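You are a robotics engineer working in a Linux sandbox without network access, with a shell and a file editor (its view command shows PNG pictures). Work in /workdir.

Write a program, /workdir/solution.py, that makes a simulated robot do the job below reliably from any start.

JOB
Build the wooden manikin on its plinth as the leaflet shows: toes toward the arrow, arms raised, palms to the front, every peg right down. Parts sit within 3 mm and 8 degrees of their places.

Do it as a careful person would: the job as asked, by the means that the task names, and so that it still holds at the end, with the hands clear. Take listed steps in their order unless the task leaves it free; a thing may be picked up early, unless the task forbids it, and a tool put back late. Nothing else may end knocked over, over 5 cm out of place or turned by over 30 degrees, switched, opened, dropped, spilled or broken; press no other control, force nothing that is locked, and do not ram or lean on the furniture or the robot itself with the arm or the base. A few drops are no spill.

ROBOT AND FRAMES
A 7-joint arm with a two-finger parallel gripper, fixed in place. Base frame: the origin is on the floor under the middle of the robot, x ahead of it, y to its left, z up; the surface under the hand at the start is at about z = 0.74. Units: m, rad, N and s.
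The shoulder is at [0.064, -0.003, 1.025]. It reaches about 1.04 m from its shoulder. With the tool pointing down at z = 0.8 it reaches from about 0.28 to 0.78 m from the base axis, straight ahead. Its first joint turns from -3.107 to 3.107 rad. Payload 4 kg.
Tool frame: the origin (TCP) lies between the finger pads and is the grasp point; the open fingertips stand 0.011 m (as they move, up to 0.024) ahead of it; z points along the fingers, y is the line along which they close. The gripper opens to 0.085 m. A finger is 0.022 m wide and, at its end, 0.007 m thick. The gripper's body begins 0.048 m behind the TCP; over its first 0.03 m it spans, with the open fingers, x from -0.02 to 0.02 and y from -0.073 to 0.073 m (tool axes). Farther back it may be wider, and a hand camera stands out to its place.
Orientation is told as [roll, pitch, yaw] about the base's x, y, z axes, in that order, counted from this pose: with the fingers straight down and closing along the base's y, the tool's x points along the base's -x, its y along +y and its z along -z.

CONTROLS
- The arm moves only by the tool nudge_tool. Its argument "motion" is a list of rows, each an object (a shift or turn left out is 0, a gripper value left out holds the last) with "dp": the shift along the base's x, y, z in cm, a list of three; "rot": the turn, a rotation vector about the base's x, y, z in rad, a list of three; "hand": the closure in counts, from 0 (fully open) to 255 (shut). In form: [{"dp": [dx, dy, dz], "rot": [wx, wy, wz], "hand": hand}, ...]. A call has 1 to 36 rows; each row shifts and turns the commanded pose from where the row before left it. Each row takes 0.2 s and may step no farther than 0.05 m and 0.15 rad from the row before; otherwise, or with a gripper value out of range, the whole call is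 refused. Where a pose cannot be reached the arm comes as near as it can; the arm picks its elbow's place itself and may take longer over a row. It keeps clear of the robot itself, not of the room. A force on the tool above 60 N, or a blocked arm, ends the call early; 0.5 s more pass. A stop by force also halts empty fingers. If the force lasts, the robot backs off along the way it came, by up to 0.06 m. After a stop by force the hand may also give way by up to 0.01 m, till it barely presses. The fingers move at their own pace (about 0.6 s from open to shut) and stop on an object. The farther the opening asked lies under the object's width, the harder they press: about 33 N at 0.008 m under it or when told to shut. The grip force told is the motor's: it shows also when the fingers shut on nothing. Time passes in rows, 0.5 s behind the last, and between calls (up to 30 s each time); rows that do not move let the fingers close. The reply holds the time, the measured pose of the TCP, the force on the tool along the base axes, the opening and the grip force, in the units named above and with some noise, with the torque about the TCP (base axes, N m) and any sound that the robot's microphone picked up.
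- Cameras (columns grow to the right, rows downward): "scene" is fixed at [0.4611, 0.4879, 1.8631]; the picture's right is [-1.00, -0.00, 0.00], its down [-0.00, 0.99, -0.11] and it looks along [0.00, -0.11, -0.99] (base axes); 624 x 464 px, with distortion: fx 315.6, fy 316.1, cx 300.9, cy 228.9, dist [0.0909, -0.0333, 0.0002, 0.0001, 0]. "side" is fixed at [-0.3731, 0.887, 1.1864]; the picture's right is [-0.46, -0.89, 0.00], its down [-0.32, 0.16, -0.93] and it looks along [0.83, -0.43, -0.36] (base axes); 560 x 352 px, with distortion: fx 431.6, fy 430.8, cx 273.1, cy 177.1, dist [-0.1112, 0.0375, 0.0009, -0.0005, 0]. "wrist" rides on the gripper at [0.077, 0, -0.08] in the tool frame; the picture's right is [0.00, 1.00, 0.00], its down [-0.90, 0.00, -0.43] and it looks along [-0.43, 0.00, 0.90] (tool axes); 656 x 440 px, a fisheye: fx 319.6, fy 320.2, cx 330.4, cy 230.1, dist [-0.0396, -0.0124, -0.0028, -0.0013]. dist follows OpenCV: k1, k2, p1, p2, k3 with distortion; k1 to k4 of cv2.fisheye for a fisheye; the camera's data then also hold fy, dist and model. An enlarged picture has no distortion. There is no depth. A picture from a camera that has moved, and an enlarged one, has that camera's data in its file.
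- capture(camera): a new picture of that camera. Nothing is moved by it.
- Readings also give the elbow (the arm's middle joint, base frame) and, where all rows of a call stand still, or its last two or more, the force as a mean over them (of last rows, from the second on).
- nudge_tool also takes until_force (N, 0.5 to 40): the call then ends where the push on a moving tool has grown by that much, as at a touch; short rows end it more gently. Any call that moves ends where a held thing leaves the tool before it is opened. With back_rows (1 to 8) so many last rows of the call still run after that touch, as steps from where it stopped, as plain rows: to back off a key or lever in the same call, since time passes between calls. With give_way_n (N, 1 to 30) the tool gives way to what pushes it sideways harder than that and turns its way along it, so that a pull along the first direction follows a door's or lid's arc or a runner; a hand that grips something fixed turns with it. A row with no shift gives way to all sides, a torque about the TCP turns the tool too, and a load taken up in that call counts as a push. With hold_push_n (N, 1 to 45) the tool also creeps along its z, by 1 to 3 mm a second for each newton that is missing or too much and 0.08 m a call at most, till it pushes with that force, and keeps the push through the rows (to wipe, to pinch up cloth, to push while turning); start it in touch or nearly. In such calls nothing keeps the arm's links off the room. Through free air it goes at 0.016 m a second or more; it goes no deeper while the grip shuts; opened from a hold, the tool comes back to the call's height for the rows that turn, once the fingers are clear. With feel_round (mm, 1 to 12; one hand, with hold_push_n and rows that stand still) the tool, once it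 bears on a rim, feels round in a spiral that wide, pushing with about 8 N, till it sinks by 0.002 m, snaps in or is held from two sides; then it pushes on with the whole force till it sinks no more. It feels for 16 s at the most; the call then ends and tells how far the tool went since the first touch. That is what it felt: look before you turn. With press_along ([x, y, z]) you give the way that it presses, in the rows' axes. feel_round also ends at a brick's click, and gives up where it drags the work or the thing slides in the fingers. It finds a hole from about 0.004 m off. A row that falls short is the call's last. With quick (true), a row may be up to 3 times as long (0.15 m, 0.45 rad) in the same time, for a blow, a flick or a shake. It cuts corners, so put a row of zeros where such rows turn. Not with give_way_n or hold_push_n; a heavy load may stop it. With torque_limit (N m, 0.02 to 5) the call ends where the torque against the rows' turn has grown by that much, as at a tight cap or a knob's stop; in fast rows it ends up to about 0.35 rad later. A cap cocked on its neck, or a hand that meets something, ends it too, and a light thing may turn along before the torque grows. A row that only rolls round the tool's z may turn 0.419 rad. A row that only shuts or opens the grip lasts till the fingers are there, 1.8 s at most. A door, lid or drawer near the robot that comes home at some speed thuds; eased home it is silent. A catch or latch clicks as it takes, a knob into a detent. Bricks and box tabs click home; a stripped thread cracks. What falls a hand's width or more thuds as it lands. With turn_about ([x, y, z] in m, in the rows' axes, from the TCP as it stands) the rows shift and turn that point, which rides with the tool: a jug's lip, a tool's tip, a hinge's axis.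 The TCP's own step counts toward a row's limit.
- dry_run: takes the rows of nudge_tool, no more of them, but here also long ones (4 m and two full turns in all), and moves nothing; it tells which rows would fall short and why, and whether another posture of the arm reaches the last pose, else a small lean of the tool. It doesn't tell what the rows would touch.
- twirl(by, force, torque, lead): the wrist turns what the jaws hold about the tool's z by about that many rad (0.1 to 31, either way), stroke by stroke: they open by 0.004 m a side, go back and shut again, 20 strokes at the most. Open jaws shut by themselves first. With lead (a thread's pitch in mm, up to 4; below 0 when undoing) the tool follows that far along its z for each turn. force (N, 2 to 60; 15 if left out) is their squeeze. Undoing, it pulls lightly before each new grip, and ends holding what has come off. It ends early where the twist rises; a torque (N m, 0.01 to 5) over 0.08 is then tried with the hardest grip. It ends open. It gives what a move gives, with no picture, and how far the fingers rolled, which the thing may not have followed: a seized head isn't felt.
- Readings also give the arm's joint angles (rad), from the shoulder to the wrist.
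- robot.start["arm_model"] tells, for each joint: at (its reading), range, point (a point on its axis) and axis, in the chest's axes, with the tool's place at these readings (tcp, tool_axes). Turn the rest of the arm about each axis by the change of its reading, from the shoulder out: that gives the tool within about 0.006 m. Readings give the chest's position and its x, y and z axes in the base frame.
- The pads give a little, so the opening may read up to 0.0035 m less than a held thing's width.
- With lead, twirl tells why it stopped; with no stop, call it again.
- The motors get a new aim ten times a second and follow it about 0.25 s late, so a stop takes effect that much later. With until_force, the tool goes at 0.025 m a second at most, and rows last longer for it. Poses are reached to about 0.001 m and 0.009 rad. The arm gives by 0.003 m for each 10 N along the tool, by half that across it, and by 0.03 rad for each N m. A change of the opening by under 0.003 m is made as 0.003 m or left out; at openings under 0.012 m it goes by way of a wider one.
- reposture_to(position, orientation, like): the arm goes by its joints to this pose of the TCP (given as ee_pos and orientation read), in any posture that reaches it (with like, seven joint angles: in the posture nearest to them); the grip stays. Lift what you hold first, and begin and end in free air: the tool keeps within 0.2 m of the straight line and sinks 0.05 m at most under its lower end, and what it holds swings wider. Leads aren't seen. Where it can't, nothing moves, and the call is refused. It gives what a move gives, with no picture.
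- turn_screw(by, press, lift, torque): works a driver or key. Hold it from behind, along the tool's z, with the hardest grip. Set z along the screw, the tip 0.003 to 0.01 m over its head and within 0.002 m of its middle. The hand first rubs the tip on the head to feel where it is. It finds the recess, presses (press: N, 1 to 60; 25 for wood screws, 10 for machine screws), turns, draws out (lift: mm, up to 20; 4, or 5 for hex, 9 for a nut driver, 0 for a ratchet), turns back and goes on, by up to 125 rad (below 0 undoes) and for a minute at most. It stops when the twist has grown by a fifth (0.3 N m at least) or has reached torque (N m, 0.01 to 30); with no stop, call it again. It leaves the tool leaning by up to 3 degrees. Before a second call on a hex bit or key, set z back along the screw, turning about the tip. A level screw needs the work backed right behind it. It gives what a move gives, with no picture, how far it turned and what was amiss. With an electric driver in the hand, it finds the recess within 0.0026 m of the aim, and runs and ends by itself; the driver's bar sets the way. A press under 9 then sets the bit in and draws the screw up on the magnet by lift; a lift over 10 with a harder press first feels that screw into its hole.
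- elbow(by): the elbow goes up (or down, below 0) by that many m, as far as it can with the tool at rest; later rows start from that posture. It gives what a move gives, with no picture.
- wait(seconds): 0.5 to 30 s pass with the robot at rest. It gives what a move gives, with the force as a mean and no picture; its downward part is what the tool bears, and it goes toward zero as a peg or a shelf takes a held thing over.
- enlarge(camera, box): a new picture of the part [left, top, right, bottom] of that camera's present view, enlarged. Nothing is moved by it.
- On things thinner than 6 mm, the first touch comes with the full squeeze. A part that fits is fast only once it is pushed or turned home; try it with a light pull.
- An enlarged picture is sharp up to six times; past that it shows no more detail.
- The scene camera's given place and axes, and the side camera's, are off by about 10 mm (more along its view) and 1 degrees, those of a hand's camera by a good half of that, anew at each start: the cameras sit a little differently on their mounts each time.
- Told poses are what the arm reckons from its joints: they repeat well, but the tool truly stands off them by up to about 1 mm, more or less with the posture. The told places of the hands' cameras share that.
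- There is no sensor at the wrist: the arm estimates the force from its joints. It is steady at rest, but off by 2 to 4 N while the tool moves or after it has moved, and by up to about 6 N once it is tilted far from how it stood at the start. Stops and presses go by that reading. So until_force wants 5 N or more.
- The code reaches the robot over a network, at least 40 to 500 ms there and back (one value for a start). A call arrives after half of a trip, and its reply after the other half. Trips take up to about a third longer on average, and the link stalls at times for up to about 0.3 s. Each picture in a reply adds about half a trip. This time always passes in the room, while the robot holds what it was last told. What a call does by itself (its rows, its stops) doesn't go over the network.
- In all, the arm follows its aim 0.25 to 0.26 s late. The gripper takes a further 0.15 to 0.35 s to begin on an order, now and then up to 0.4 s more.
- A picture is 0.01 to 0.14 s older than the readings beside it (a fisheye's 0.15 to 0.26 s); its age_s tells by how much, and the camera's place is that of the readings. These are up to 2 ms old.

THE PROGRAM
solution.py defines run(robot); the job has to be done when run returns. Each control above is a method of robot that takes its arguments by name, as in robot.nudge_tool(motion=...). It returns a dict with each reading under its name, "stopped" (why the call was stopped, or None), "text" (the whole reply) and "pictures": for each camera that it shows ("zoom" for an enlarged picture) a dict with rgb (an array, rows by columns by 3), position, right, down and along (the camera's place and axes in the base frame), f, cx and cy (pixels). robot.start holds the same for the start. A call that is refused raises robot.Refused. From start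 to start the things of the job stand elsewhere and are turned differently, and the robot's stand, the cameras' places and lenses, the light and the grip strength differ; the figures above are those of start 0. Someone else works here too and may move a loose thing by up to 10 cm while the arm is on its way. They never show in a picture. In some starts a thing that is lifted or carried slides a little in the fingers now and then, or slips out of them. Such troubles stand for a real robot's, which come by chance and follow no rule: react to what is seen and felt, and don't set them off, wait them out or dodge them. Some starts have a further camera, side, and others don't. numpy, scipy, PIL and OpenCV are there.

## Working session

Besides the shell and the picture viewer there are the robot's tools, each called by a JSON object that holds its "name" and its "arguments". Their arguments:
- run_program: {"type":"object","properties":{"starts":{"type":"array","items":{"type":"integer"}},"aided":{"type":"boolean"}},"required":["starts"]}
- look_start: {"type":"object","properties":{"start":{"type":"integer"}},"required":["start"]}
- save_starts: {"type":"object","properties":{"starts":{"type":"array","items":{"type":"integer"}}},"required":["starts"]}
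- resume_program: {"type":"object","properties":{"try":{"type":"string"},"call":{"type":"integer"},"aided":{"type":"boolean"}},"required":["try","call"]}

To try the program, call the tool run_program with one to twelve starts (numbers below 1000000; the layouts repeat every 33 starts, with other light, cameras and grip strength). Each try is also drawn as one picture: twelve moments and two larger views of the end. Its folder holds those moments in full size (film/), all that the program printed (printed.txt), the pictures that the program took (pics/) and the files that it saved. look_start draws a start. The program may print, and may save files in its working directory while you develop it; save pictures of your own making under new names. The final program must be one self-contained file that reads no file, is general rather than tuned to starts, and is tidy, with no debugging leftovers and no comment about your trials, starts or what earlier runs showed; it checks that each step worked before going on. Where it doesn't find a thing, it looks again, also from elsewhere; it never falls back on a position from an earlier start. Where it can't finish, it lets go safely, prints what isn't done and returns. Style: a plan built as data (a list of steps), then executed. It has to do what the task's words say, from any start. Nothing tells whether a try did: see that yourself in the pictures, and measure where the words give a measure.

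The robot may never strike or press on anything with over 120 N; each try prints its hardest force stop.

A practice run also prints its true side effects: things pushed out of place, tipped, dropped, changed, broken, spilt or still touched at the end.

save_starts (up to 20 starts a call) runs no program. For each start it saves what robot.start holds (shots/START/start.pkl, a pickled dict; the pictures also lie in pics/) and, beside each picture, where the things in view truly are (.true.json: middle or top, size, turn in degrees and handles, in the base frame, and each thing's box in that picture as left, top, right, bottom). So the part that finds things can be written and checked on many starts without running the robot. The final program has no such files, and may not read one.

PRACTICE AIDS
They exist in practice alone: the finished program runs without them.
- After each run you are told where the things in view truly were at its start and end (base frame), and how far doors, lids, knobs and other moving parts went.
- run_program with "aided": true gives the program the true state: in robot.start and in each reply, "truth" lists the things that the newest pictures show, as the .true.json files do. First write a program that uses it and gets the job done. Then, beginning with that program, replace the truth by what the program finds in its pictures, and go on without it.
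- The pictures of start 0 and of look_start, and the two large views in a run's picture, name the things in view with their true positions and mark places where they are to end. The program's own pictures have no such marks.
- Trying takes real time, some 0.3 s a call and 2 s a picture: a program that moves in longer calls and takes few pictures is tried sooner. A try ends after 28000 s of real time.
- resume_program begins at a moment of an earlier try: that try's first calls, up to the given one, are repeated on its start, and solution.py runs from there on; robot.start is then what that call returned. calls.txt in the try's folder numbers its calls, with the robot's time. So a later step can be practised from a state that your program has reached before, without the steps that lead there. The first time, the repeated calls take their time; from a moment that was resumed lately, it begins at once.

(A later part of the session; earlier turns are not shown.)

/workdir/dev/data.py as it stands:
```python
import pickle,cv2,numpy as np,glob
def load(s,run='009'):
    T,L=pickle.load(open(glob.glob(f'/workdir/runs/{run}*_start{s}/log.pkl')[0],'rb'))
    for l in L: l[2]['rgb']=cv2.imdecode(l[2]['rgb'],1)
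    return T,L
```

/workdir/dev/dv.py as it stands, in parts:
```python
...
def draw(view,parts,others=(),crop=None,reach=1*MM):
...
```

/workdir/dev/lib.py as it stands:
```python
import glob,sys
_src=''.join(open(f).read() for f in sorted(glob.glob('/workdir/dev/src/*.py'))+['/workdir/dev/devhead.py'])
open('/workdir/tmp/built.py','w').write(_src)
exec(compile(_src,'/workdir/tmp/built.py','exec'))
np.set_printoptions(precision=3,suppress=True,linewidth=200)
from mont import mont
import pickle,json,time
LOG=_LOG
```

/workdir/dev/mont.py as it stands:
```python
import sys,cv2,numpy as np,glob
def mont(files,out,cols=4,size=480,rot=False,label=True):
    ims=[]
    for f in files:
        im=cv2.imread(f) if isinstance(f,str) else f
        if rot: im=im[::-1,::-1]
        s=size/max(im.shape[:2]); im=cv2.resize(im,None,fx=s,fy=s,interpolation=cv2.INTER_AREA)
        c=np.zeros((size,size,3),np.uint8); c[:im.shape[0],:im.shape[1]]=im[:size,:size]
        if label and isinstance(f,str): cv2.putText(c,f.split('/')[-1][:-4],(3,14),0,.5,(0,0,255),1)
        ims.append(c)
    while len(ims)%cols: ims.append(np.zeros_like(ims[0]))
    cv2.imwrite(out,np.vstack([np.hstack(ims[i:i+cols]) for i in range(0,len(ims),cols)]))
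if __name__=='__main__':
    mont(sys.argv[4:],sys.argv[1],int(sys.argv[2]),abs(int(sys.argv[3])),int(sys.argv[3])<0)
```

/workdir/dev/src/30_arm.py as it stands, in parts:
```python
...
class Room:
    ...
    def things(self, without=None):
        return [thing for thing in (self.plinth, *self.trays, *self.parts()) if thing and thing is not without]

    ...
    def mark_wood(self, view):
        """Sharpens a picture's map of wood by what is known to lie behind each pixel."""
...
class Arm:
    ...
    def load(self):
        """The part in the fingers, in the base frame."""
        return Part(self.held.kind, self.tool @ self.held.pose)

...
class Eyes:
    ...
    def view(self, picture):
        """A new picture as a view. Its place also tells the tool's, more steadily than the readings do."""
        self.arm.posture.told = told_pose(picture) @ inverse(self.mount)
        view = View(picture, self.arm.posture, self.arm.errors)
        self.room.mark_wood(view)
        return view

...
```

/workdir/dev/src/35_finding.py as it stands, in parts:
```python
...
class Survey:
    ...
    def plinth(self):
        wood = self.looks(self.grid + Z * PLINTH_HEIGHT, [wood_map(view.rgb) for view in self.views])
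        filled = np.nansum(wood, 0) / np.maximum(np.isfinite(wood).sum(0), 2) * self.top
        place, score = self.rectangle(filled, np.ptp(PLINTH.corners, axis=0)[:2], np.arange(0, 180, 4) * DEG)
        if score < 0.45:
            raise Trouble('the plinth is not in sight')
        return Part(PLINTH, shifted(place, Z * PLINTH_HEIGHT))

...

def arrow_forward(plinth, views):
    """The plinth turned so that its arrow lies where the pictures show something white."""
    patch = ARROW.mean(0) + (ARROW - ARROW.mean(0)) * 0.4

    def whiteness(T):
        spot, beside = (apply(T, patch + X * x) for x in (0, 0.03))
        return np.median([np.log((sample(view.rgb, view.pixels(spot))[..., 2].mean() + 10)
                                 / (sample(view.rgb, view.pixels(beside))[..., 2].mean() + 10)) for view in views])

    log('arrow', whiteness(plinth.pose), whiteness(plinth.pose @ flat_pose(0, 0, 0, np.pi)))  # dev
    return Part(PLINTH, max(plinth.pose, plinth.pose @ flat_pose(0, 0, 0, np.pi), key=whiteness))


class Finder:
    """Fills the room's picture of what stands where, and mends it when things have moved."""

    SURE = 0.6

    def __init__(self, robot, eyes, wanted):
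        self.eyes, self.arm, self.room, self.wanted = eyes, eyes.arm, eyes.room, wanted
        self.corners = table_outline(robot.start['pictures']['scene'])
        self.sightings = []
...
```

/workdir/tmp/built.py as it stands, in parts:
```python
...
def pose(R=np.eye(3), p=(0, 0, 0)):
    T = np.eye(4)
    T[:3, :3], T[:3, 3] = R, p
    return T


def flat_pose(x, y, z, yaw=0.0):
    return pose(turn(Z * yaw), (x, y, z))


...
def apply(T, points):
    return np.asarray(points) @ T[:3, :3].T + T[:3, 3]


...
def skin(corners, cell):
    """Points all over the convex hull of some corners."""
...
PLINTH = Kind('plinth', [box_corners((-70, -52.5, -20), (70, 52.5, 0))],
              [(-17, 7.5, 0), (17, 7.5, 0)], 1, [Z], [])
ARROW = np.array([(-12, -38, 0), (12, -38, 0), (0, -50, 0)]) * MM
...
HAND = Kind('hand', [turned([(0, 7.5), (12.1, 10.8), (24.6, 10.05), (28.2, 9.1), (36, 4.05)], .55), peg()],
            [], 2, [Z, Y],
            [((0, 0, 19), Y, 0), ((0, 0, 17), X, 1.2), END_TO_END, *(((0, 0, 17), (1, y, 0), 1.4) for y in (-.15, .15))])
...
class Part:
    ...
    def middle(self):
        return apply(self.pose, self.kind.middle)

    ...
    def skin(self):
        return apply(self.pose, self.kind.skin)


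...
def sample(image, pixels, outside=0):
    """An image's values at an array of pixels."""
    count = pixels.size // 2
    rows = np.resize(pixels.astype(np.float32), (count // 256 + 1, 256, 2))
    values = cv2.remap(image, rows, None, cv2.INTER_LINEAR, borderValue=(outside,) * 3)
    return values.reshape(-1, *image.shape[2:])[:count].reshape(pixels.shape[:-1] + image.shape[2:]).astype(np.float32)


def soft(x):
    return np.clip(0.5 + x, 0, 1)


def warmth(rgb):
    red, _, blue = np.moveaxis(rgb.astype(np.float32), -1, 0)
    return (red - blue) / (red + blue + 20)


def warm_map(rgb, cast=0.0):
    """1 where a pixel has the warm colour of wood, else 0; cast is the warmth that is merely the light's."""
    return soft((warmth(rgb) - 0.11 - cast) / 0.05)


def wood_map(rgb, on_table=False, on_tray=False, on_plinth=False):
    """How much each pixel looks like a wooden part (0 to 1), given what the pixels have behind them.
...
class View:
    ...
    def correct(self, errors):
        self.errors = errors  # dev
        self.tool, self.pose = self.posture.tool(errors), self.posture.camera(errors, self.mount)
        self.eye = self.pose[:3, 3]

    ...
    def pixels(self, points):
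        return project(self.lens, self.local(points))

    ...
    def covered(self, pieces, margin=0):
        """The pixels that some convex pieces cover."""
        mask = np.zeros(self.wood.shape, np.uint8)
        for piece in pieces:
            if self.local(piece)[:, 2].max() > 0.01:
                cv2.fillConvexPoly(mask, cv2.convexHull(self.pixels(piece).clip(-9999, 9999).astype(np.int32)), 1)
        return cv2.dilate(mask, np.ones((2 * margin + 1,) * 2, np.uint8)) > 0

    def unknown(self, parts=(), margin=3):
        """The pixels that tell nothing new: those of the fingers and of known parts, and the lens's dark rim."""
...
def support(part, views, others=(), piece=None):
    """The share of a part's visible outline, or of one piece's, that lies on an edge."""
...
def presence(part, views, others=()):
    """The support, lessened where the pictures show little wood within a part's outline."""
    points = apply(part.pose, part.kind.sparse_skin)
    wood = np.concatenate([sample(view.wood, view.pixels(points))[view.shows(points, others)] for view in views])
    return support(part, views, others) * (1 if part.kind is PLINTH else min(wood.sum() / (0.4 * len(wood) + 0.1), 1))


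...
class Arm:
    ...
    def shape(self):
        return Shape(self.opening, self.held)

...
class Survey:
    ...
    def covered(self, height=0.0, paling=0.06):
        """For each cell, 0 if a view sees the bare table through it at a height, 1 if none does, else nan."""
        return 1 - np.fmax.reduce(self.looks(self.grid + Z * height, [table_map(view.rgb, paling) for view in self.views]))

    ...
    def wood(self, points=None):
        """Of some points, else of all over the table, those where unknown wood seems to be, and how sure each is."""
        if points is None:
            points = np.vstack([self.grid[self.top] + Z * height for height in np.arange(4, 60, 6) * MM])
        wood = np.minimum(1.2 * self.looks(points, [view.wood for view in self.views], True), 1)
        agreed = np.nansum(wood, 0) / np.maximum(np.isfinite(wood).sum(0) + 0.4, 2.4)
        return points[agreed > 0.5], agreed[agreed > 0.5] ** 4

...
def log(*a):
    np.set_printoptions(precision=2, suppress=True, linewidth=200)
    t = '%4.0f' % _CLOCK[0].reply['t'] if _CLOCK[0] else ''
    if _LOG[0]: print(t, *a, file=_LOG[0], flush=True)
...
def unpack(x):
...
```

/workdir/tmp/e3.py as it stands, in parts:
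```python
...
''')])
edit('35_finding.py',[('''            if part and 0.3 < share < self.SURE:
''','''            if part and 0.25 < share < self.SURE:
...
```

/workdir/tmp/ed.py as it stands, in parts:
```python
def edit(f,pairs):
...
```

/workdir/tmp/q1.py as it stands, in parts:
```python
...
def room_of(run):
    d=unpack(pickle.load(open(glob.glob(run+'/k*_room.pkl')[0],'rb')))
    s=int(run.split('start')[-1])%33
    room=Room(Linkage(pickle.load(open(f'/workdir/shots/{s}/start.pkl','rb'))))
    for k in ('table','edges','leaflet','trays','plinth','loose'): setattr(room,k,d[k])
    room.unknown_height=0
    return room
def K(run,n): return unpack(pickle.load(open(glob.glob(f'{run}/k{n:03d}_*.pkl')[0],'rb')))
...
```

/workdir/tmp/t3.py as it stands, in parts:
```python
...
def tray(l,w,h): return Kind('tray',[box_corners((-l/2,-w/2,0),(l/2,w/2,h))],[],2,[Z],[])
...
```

```bash
cd /workdir; cat dev/dv.py; cat > tmp/n1.py <<'E'
from q1 import *
ims=[]
for run in sys.argv[1:]:
    T,views=K(run,2) if glob.glob(run+'/k002_plinth.pkl') else None
    for v in views[:6]:
        im=v.raw[...,::-1].copy()
        for k,TT in enumerate((T,T@flat_pose(0,0,0,np.pi))):
            cv2.polylines(im,[v.pixels(apply(TT,ARROW)).astype(np.int32)],True,(0,0,255) if k else (255,0,0),1)
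        ims.append(im)
mont(ims,'/workdir/tmp/a.png',3,420)
E
cd tmp; python3 n1.py /workdir/runs/027_start217; grep -l 'arrow -0.69\|arrow 0.[78].* 0.4\|arrow 0.6.* 1.0\|arrow -0.0[89].* 0.4' ../runs/02[4-7]_start*/log.txt
```

```text
from lib import *
from data import load
KN={'foot':FOOT,'shin':SHIN,'thigh':THIGH,'hips':HIPS,'chest':CHEST,'head':HEAD,'upper arm':UPPER_ARM,'forearm':FOREARM,'hand':HAND}
def kind_of(t): return KN.get(t['name'].replace('manikin ',''),PLINTH)
def views_of(s):
    T,L=load(s)
    st=pickle.load(open(f'/workdir/shots/{s}/start.pkl','rb'))
    tool=pose(Rotation.from_euler('xyz',st['orientation']).as_matrix()@DOWN,st['ee_pos'])
    mount=inverse(tool)@told_pose(st['pictures']['wrist'])
    return T,[(tag,P,View(p,told_pose(p)@inverse(mount),.085,np.eye(4))) for tag,P,p in L]
def draw(view,parts,others=(),crop=None,reach=1*MM):
    im=view.rgb[...,::-1].astype(np.uint8).copy()
    for part in parts:
        pts,_,_,m,c=edge_misses(view,part,reach,others)
        for q,mm,cc in zip(view.pixels(pts),m,c):
            cv2.circle(im,tuple(np.round(q*8).astype(int)),8,(0,200,0) if cc>.3 and abs(mm)<.4*MM else (0,0,255),-1,cv2.LINE_AA,3)
    if crop:
        u=view.pixels(parts[0].skin); c=(u.min(0)+u.max(0))/2; h=(u.max(0)-u.min(0)).max()/2+crop
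        im=cv2.getRectSubPix(im,(int(2*h),int(2*h)),(float(c[0]),float(c[1])))
    return im
def truth_parts(t):
    k=kind_of(t); y=t['yaw']*DEG; tl=t['tilt']*DEG; Rs=[]
    for j in range(4 if t['tilt']>1 else 1):
        Rs.append(turn(Z*y)@turn(turn(Z*j*np.pi/2)@X*tl))
    if t['tilt']>60: Rs+=[turn(Z*(y+j*np.pi/2))@turn(X*tl) for j in range(1,4)]
    return [Part(k,pose(R,np.array(t['centre'])-R@k.middle)) for R in Rs]
../runs/024_start104/log.txt
../runs/024_start110/log.txt
../runs/026_start189/log.txt
../runs/027_start201/log.txt
```

View /workdir/tmp/a.png

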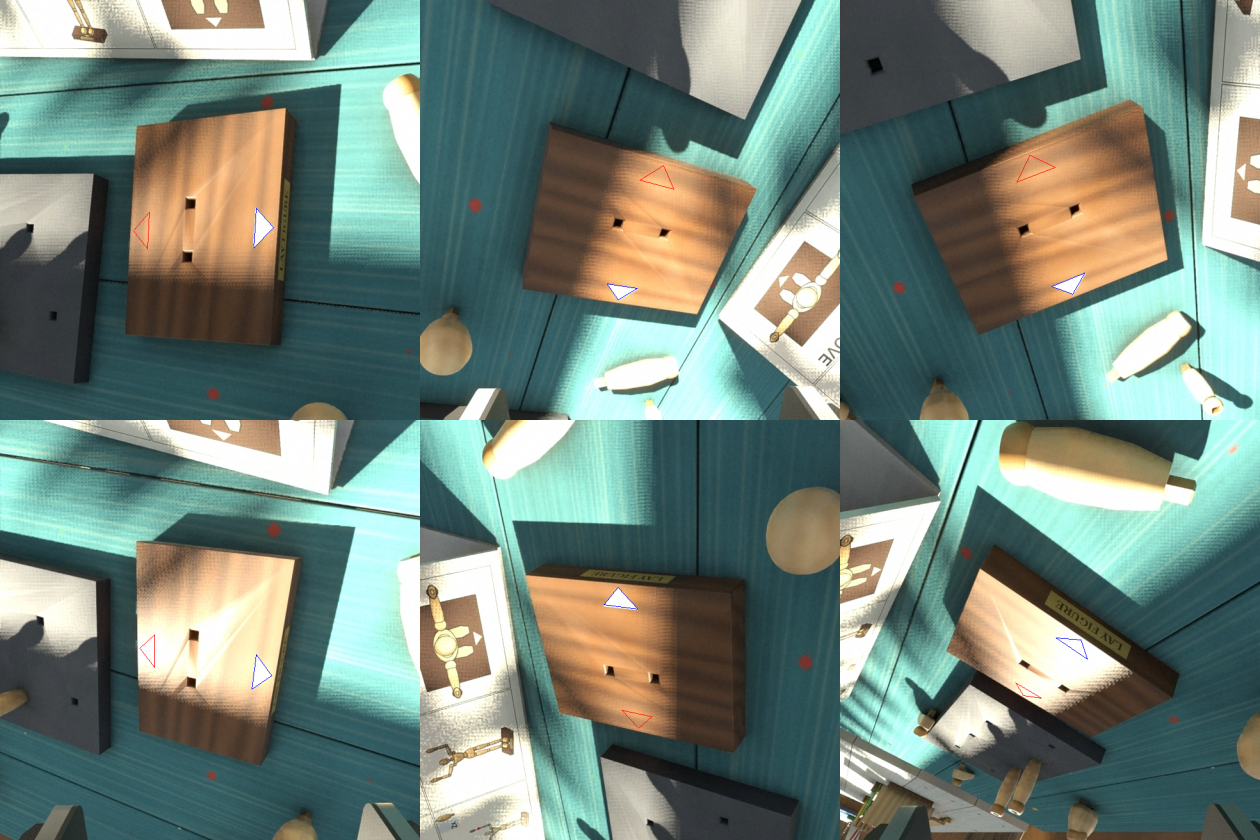

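```bash
cd /workdir/tmp; cat > e.py <<'E'
from ed import *
edit('35_finding.py',[(('def arrow_forward(plinth, views):','class Finder:'),'''def arrow_forward(plinth, views):
    """The plinth turned so that the pictures show its arrow lighter, and its sockets darker, than the wood on both sides."""

    def contrast(T, mark, sign):
        spots = apply(T, mark + np.outer((0, 0.015, -0.015), X))
        light = sign * np.log([sample(view.rgb, view.pixels(spots))[:, 2] + 10 for view in views])
        return np.median(light[:, 0] - light[:, 1:].max(1))

    def merit(T):
        return contrast(T, ARROW.mean(0), 1) + np.mean([contrast(T, socket, -1) for socket in PLINTH.sockets])

    log('arrow', merit(plinth.pose), merit(plinth.pose @ flat_pose(0, 0, 0, np.pi)))  # dev
    return Part(PLINTH, max(plinth.pose, plinth.pose @ flat_pose(0, 0, 0, np.pi), key=merit))


''')])
E
cat ed.py; python3 e.py; grep -n -A18 'def arrow_forward' ../dev/src/35_finding.py; cat ../dev/lib.py
```

```text
def edit(f,pairs):
    f='/workdir/dev/src/'+f if '/' not in f else f
    s=open(f).read()
    for a,b in pairs:
        if isinstance(a,tuple):
            assert s.count(a[0])==1,(f,s.count(a[0]),a[0])
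            i=s.index(a[0]); j=s.index(a[1],i+1) if a[1] else len(s); s=s[:i]+b+s[j:]
        else:
            assert s.count(a)==1,(f,s.count(a),a)
            s=s.replace(a,b)
    open(f,'w').write(s)
244:def arrow_forward(plinth, views):
245-    """The plinth turned so that the pictures show its arrow lighter, and its sockets darker, than the wood on both sides."""
246-
247-    def contrast(T, mark, sign):
248-        spots = apply(T, mark + np.outer((0, 0.015, -0.015), X))
249-        light = sign * np.log([sample(view.rgb, view.pixels(spots))[:, 2] + 10 for view in views])
250-        return np.median(light[:, 0] - light[:, 1:].max(1))
251-
252-    def merit(T):
253-        return contrast(T, ARROW.mean(0), 1) + np.mean([contrast(T, socket, -1) for socket in PLINTH.sockets])
254-
255-    log('arrow', merit(plinth.pose), merit(plinth.pose @ flat_pose(0, 0, 0, np.pi)))  # dev
256-    return Part(PLINTH, max(plinth.pose, plinth.pose @ flat_pose(0, 0, 0, np.pi), key=merit))
257-
258-
259-class Finder:
260-    """Fills the room's picture of what stands where, and mends it when things have moved."""
261-
262-    SURE = 0.6
import glob,sys
_src=''.join(open(f).read() for f in sorted(glob.glob('/workdir/dev/src/*.py'))+['/workdir/dev/devhead.py'])
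open('/workdir/tmp/built.py','w').write(_src)
exec(compile(_src,'/workdir/tmp/built.py','exec'))
np.set_printoptions(precision=3,suppress=True,linewidth=200)
from mont import mont
import pickle,json,time
LOG=_LOG
```

```bash
cd /workdir/tmp; cat > n2.py <<'E'
from q1 import *
LOG[0]=sys.stdout
for run in sorted(glob.glob('/workdir/runs/02[4-7]_start*')):
    f=sorted(glob.glob(run+'/k*_plinth.pkl'))[-1]
    T,views=unpack(pickle.load(open(f,'rb')))
    p=arrow_forward(Part(PLINTH,T),views)
    r=room_of(run).plinth
    if p.pose[:3,0]@r.pose[:3,0]<0: print('   DIFFERS',run)
E
python3 n2.py | awk '/DIFFERS/{print; next}{printf "%.2f %.2f | ", $2,$3}'; echo; grep -n 'hand\b' ../runs/027_start211/log.txt | grep -v 'seek' | head -30; grep -c . ../runs/027_start211/log.txt; ls ../runs/027_start211 | head -12
```

```text
2.39 -0.09 | -0.09 1.92 | 2.32 -0.06 | -0.09 2.38 | -0.12 3.02 | -0.10 2.72 | -0.09 2.55 | -0.05 2.53 | 2.99 -0.09 | -0.14 2.52 | -0.08 2.30 | -0.08 2.35 | 0.01 2.30 | 2.45 -0.05 | -0.06 2.32 | -0.06 2.72 | 2.98 -0.13 | 2.49 -0.06 | 2.60 -0.06 | -0.05 2.28 | -0.07 2.53 | -0.08 2.35 | -0.08 2.41 | 2.63 -0.12 | -0.06 2.51 | -0.16 2.28 | -0.07 2.49 | -0.53 1.22 | 2.98 -0.14 | -0.26 2.60 | 2.91 -0.13 | 2.94 -0.11 | 2.66 -0.28 | -0.12 2.68 | 2.97 -0.08 | -0.09 2.19 | -0.29 2.56 | -0.07 2.48 | 2.41 -0.20 |    DIFFERS /workdir/runs/027_start217
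2.41 -0.06 | 
50: 630    spot [394.94 524.09] hand [394.76 518.57 764.73] 0.86
59: 717    spot [500.43 369.34] hand [501.73 362.68 746.22] 0.60
386:1875 == right hand cost 0.94 final w 11.4 tilts 15 15 tcp [ 4.53  0.   35.9 ]
407:1941    SITS right hand [0.03 0.21 0.04] [-0.66 -0.94 -1.94] 0.82
408:1941 TROUBLE the fingers cannot get at the hand
415:2005    SITS right hand [ 0.07  0.09 -0.35] [-0.94 -1.26 -1.64] 0.78
420:2035 TROUBLE the fingers cannot get at the hand
423:2091    SITS right hand [-0.1   0.05 -0.05] [-0.95 -0.89 -1.23] 0.85
428:2121 TROUBLE the fingers cannot get at the hand
431:2174    SITS right hand [-0.01  0.09 -0.14] [-0.9  -0.8  -1.15] 0.86
436:2205 TROUBLE the fingers cannot get at the hand
439:2267    SITS right hand [-0.01  0.08 -0.08] [-0.93 -0.76 -1.09] 0.84
444:2298 TROUBLE the fingers cannot get at the hand
447:2359    SITS right hand [ 0.12  0.08 -0.35] [-0.94 -1.09 -1.2 ] 0.85
452:2389 TROUBLE the fingers cannot get at the hand
455:2450    SITS right hand [ 0.05  0.1  -0.2 ] [-0.9  -0.9  -1.02] 0.86
460:2480 TROUBLE the fingers cannot get at the hand
463:2541    SITS right hand [ 0.07  0.09 -0.56] [-0.88 -0.75 -1.25] 0.84
468:2572 TROUBLE the fingers cannot get at the hand
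471:2628    SITS right hand [ 0.04  0.1  -0.26] [-0.85 -0.86 -1.2 ] 0.86
476:2659 TROUBLE the fingers cannot get at the hand
479:2715    SITS right hand [ 0.09  0.07 -0.24] [-0.99 -0.95 -1.14] 0.85
484:2746 TROUBLE the fingers cannot get at the hand
487:2806    SITS right hand [ 0.14  0.08 -0.38] [-0.99 -1.18 -1.1 ] 0.86
492:2837 TROUBLE the fingers cannot get at the hand
495:2898    SITS right hand [ 0.06  0.1  -0.14] [-0.95 -0.88 -1.14] 0.85
500:2928 TROUBLE the fingers cannot get at the hand
503:2987    SITS right hand [ 0.05  0.07 -0.27] [-0.97 -0.86 -1.2 ] 0.86
508:3018 TROUBLE the fingers cannot get at the hand
511:3077    SITS right hand [ 0.11  0.05 -0.55] [-0.97 -1.1  -1.18] 0.84
525
calls.txt
film
film.png
k001_wide.pkl
k002_plinth.pkl
k003_miss.pkl
k004_miss.pkl
k005_miss.pkl
k006_miss.pkl
k007_miss.pkl
k008_miss.pkl
k009_miss.pkl
```

```bash
cd /workdir/tmp; sed -n 1,66p ../runs/027_start211/log.txt | grep -v 'lead ' | sed 's/  */ /g' | cut -c1-110; ls ../runs/027_start211 | grep -v 'aim\|over\|down\|sits\|held' | tr '\n' ' '
```

```text
 48 leaflet [0.9, 0.71] [0.43 0.79] 49.500029028306564
 101 plinth [365.08 410.29 760.63] support 0.86 [ 1.23 -1.08 -6.34 -9.27 -4.01 5.84 0.07 -0.2 -1.17 0.78 0.47]
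 101 arrow -0.21447869 1.014109
 101 leaflet [0.91, 0.74] [0.42 0.77] 49.500029028306564
 101 small tray 0.97 [399.11 188.84 749.38] [ 0.55 -0.16 0. ]
 101 long tray 0.94 [543.61 242.83 749.38] [ 0.8 -1.32 0. ]
 101 short tray 0.86 [176.21 616.75 749.38] [-1.73 -0.76 0. ]
 101 heap (628, 0.0)
 133 spot [338.24 571.55] thigh [339.48 576.95 752.43] 0.77
 133 heap (634, 0.0)
 154 spot [271.8 590.15] hips [251.4 611.65 756.45] 0.21
 154 heap (675, 0.0)
 190 spot [211.6 646.14] hips [212.74 649.95 758.2 ] 0.24
 190 heap (627, 0.0)
 225 spot [178.32 678.9 ] hips [155.85 707.36 756.83] 0.22
 225 heap (589, 0.0)
 260 spot [242.52 619.07] hips [215.44 646.18 756.85] 0.23
 260 heap (295, 0.0)
 292 spot [304.83 574.53] thigh [271.9 602.12 749.88] 0.37
 326 spot [271.9 602.12] hips [257.02 605.44 758.46] 0.20
 326 heap (487, 0.0)
 372 spot [278.97 518.76] thigh [275.78 516.53 752.67] 0.90
 372 heap (323, 0.0)
 396 spot [267.6 341.1] foot [263.95 338.21 755.54] 0.94
 396 heap (187, 0.1)
 416 spot [247.36 389.66] forearm [247.8 388.69 770.07] 0.88
 416 heap (726, 0.0)
 440 spot [ 88.9 434.87] hips [ 89.28 434.27 770.59] 0.93
 440 heap (362, 0.0)
 463 spot [167.5 569.44] shin [169.09 566.13 785.34] 0.97
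 463 heap (357, 0.0)
 486 spot [124.21 612.86] shin [126.61 608.36 785.7 ] 0.94
 486 heap (471, 0.0)
 507 spot [151.87 709.57] chest [163.26 699.75 755.67] 0.19
 507 heap (470, 0.0)
 543 spot [256.06 726. ] foot [254.05 733.13 755.77] 0.88
 543 heap (117, 0.1)
 564 spot [210.24 677.26] chest [197.04 667.64 752.65] 0.23
 564 heap (100, 0.1)
 592 spot [283.17 552.28] chest [257.66 606.05 776.02] 0.17
 592 heap (217, 0.1)
 630 spot [394.94 524.09] hand [394.76 518.57 764.73] 0.86
 630 heap (387, 0.0)
 653 spot [436.86 301.33] upper arm [437.34 293.76 760.49] 0.91
 653 heap (545, 0.0)
 676 spot [564.14 454.51] head [563.07 452.86 772.27] 0.84
 693 heap (62, 0.2)
 717 spot [500.43 369.34] hand [501.73 362.68 746.22] 0.60
 717 heap (469, 0.0)
 748 spot [557.49 168.98] upper arm [562.83 162.78 766.82] 0.91
 748 heap (786, 0.0)
 769 spot [729.33 158. ] chest [727.34 157.83 775.54] 0.87
calls.txt film film.png k001_wide.pkl k002_plinth.pkl k003_miss.pkl k004_miss.pkl k005_miss.pkl k006_miss.pkl k007_miss.pkl k008_miss.pkl k009_miss.pkl k010_miss.pkl k011_sight.pkl k012_room.pkl log.txt pics printed.txt solution.py 
```

```bash
cd /workdir/tmp; cat > n3.py <<'E'
from q1 import *
run='/workdir/runs/027_start211'; room=room_of(run)
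S=K(run,11)
ims=[]
for part,views in S:
    if part.kind is HAND and abs(part.middle[0]-.5)<.02:
        for v in views[:3]:
            ims.append(draw(v,[part]))
        for v in views[:3]:
            old=v.wood.copy(); room.mark_wood(v); ims.append((v.wood*255).astype(np.uint8)[...,None].repeat(3,2))
        print(len(views), support(part,views,room.things(part)), presence(part,views,room.things(part)), part.pose, part.skin[:,2].min())
sp,views=K(run,4)
for v in views[:3]: ims.append(v.raw[...,::-1].copy())
for v in views[:3]: room.mark_wood(v); ims.append((v.wood*255).astype(np.uint8)[...,None].repeat(3,2))
mont(ims,'/workdir/tmp/a.png',6,290)
E
python3 n3.py
```

```text
3 0.5900230932972075 0.0 [[-0.534  0.206  0.82   0.491]
 [ 0.797  0.448  0.406  0.357]
 [-0.284  0.87  -0.403  0.752]
 [ 0.     0.     0.     1.   ]] 0.7348530330157297
```

View /workdir/tmp/a.png

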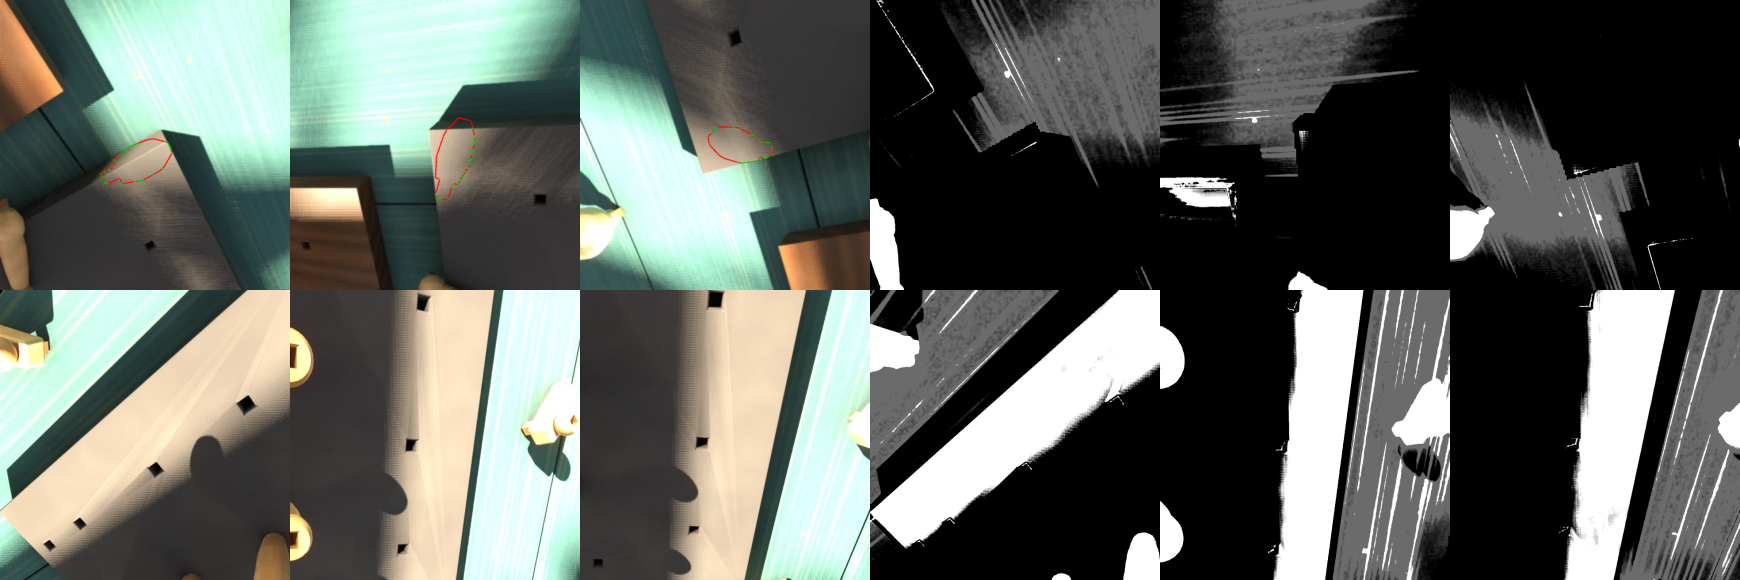

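```bash
cd /workdir/tmp; cat > n4.py <<'E'
from q1 import *
import built
out=[]
cap={}
def spy(rgb,on_table=False,on_tray=False,on_plinth=False):
    cap['tray']=on_tray; return np.zeros(rgb.shape[:2],np.float32)
import lib
runs=sorted(glob.glob('/workdir/runs/02[4-7]_start*'))
for run in runs[int(sys.argv[1])::2]:
    room=room_of(run)
    if run[-3:] in('202','207'): continue
    if run[-3:]=='211': room.loose=[p for p in room.loose if not(p.kind is HAND and abs(p.middle[0]-.5)<.02)]
    S=unpack(pickle.load(open(glob.glob(run+'/k*_sight.pkl')[0],'rb')))
    n=int(glob.glob(run+'/k*_sight.pkl')[0].split('/k')[-1][:3])
    views=[v for p,vs in S[1:] for v in vs[:2]]
    for f in glob.glob(run+'/k*_miss.pkl'):
        if int(f.split('/k')[-1][:3])<n: views+=unpack(pickle.load(open(f,'rb')))[1][:2]
    wide=K(run,1)[1]
    er=unpack(pickle.load(open(glob.glob(run+'/k*_room.pkl')[0],'rb')))['errors']
    orig=lib.wood_map; lib.wood_map=spy
    for v in views+wide:
        v.correct(er); room.mark_wood(v); tray=cap['tray']
        if tray.mean()<.03: continue
        pieces=[q for p in room.loose for q in p.pieces]
        part=cv2.erode(v.covered(pieces).astype(np.uint8),np.ones((5,5)))>0
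        free=~v.unknown(room.loose,6)&cv2.erode(tray.astype(np.uint8),np.ones((9,9))).astype(bool)
        s=np.s_[::3,::3]
        out.append((run[-3:],'dist' in v.lens,v.rgb[s].copy(),tray[s].copy(),(part&tray&~v.unknown())[s].copy(),free[s].copy()))
    lib.wood_map=orig
pickle.dump(out,open(f'trays{sys.argv[1]}.pkl','wb')); print(len(out))
E
time (python3 n4.py 0 & python3 n4.py 1; wait)
```

```text
609
632
real	1m27.068s
user	2m44.205s
sys	0m2.591s
```

```bash
cd /workdir/tmp; cat > n5.py <<'E'
from q1 import *
from collections import defaultdict
D=pickle.load(open('trays0.pkl','rb'))+pickle.load(open('trays1.pkl','rb'))
def variant(rgb,on_tray,mode):
    red, green, blue = np.moveaxis(rgb.astype(np.float32), -1, 0)
    white = max(np.percentile(green, 99.9), 225)
    if mode=='old':
        burnt = soft((red - 0.94 * white) / 10) * soft((red - green + 7) / 6) * np.clip((green - blue) / 34, 0.55, 1)
        return np.maximum.reduce([warm_map(rgb), burnt, soft((red - 0.8 * white) / 20) * soft((red - green + 10) / 8)])
    if mode=='cur': return wood_map(rgb,False,on_tray)
    lim,pc,fac,br=mode
    grey = warmth(rgb)[on_tray & (green < lim * white)]
    cast = fac * max(np.percentile(np.r_[grey[grey < 0.16], 0], pc), 0)
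    burnt = soft((green - 0.94 * white) / 10) * soft((red - green + 7) / 6) * np.clip((green - blue) / 34, 0.55, 1)
    return np.maximum.reduce([warm_map(rgb,cast), burnt, soft((green - br * white) / 14) * soft((red - green + 10) / 8)])
modes=['old','cur',(.85,80,.7,.9),(.88,90,.6,.9),(.88,95,.6,.9),(.88,95,.45,.9),(.92,95,.5,.93)]
if __name__=='__main__':
  R=defaultdict(lambda:defaultdict(list))
  for run,wide,rgb,tray,part,free in D:
    for m in modes:
        w=variant(rgb,tray,m)
        R[run][m].append((w[free].sum(),free.sum(),(1-w[part]).sum(),part.sum(),w[free].mean() if free.sum()>300 else 0,1-w[part].mean() if part.sum()>100 else 0))
  tot=defaultdict(list)
  for run in sorted(R):
    row_=[]
    for m in modes:
        a=np.array(R[run][m]); s=a.sum(0); row_.append((s[0]/s[1],s[2]/max(s[3],1))); tot[m].append((row_[-1][0],row_[-1][1],(a[:,4]>.1).sum(),(a[:,5]>.25).sum()))
    if np.max(row_[1:])>.05: print(run,' | '.join('%.2f %.2f'%r for r in row_))
  for m in modes: print(m,np.mean(tot[m],0)[:2],np.sum(tot[m],0)[2:])
E
python3 n5.py
```

```text
118 0.35 0.02 | 0.06 0.03 | 0.01 0.04 | 0.01 0.04 | 0.01 0.04 | 0.01 0.03 | 0.00 0.04
197 0.34 0.01 | 0.14 0.02 | 0.06 0.02 | 0.06 0.02 | 0.06 0.02 | 0.06 0.02 | 0.03 0.02
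201 0.14 0.01 | 0.06 0.01 | 0.05 0.02 | 0.05 0.02 | 0.05 0.02 | 0.05 0.02 | 0.03 0.02
211 0.33 0.01 | 0.21 0.01 | 0.06 0.01 | 0.06 0.01 | 0.06 0.01 | 0.06 0.01 | 0.03 0.01
228 0.09 0.00 | 0.06 0.00 | 0.04 0.01 | 0.04 0.01 | 0.04 0.01 | 0.04 0.01 | 0.03 0.01
old [0.057 0.009] [233.   1.]
cur [0.02  0.011] [66.  1.]
(0.85, 80, 0.7, 0.9) [0.011 0.013] [32.  1.]
(0.88, 90, 0.6, 0.9) [0.011 0.013] [34.  1.]
(0.88, 95, 0.6, 0.9) [0.01  0.014] [33.  2.]
(0.88, 95, 0.45, 0.9) [0.011 0.013] [35.  1.]
(0.92, 95, 0.5, 0.93) [0.007 0.017] [21.  1.]
```

```bash
cd /workdir/tmp; cat > n6.py <<'E'
from n5 import *
m=(.92,95,.5,.93)
fp=[];fn=[]
for d in D:
    run,wide,rgb,tray,part,free=d
    w=variant(rgb,tray,m)
    if free.sum()>300: fp.append((w[free].mean(),d,w))
    if part.sum()>100: fn.append((1-w[part].mean(),d,w))
ims=[]
for L in (fp,fn):
    L.sort(key=lambda f:-f[0]); seen=Counter(); k=0
    for s,d,w in L:
        seen[d[0]]+=1
        if seen[d[0]]>2: continue
        im=cv2.resize(d[2][...,::-1].copy(),(220,220)); cv2.putText(im,'%s %.2f'%(d[0],s),(5,20),0,.6,(255,0,255),2)
        ims+=[im,cv2.resize((w*d[3]*255).astype(np.uint8),(220,220))[...,None].repeat(3,2)]; k+=1
        if k==8: break
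mont(ims,'/workdir/tmp/a.png',8,220)
E
python3 n6.py
```

```text
(no output)
```

View /workdir/tmp/a.png

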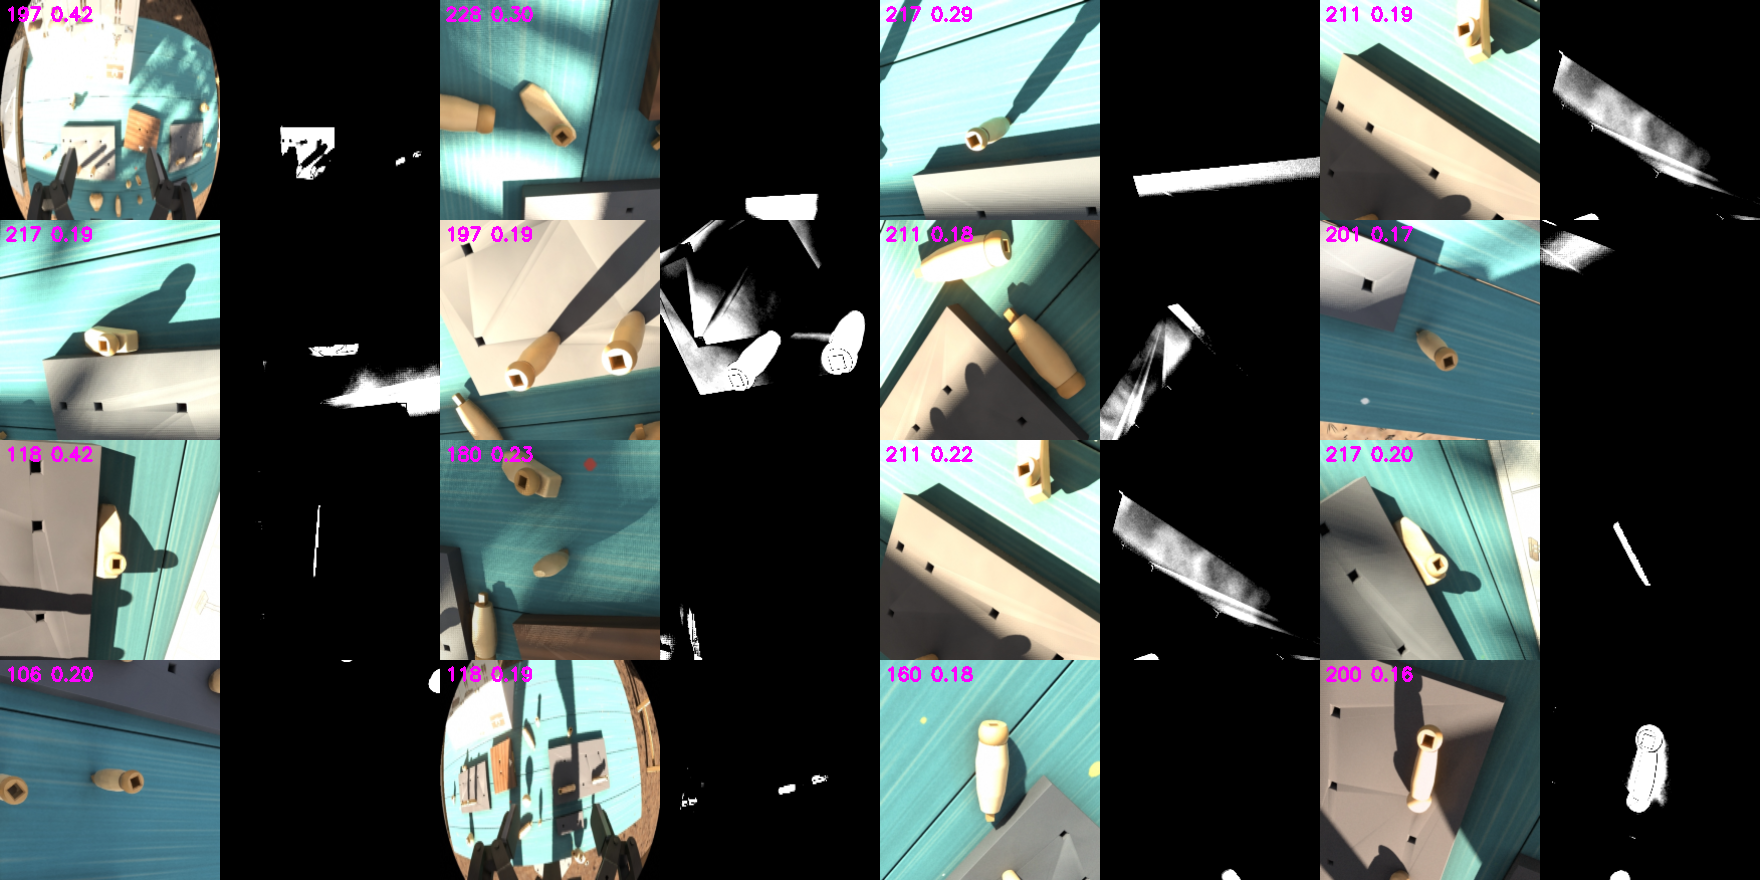

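```bash
cd /workdir/tmp; python3 - <<'E'
s=open('n5.py').read()
s=s.replace("    lim,pc,fac,br=mode\n","""    if len(mode)==5:
        lim,pc,fac,br,ye=mode
        grey = warmth(rgb)[on_tray & (green < lim * white)]
        cast = fac * max(np.percentile(np.r_[grey[grey < 0.16], 0], pc), 0)
        return np.maximum(warm_map(rgb,cast), np.maximum(soft((green - br * white) / 8), soft((green-blue-ye)/10)) * soft((red - green + 10) / 8))
    lim,pc,fac,br=mode
""").replace("modes=['old','cur',(.85,80,.7,.9),(.88,90,.6,.9),(.88,95,.6,.9),(.88,95,.45,.9),(.92,95,.5,.93)]","modes=['cur',(.92,95,.5,.93),(.92,95,.5,.96,42),(.92,90,.6,.96,38),(.92,90,.6,.96,99),(.92,90,.6,.975,38),(.92,90,.6,.945,38)]")
open('n5.py','w').write(s)
E
python3 n5.py
```

```text
155 0.00 0.02 | 0.00 0.03 | 0.00 0.05 | 0.00 0.04 | 0.00 0.06 | 0.00 0.06 | 0.00 0.03
195 0.01 0.00 | 0.01 0.02 | 0.01 0.02 | 0.01 0.01 | 0.01 0.05 | 0.01 0.05 | 0.01 0.01
205 0.00 0.01 | 0.00 0.04 | 0.00 0.05 | 0.00 0.04 | 0.00 0.05 | 0.00 0.05 | 0.00 0.04
cur [0.02  0.011] [66.  1.]
(0.92, 95, 0.5, 0.93) [0.007 0.017] [21.  1.]
(0.92, 95, 0.5, 0.96, 42) [0.005 0.018] [12.  2.]
(0.92, 90, 0.6, 0.96, 38) [0.005 0.016] [12.  1.]
(0.92, 90, 0.6, 0.96, 99) [0.005 0.023] [10.  2.]
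(0.92, 90, 0.6, 0.975, 38) [0.004 0.021] [8. 2.]
(0.92, 90, 0.6, 0.945, 38) [0.006 0.015] [16.  1.]
```

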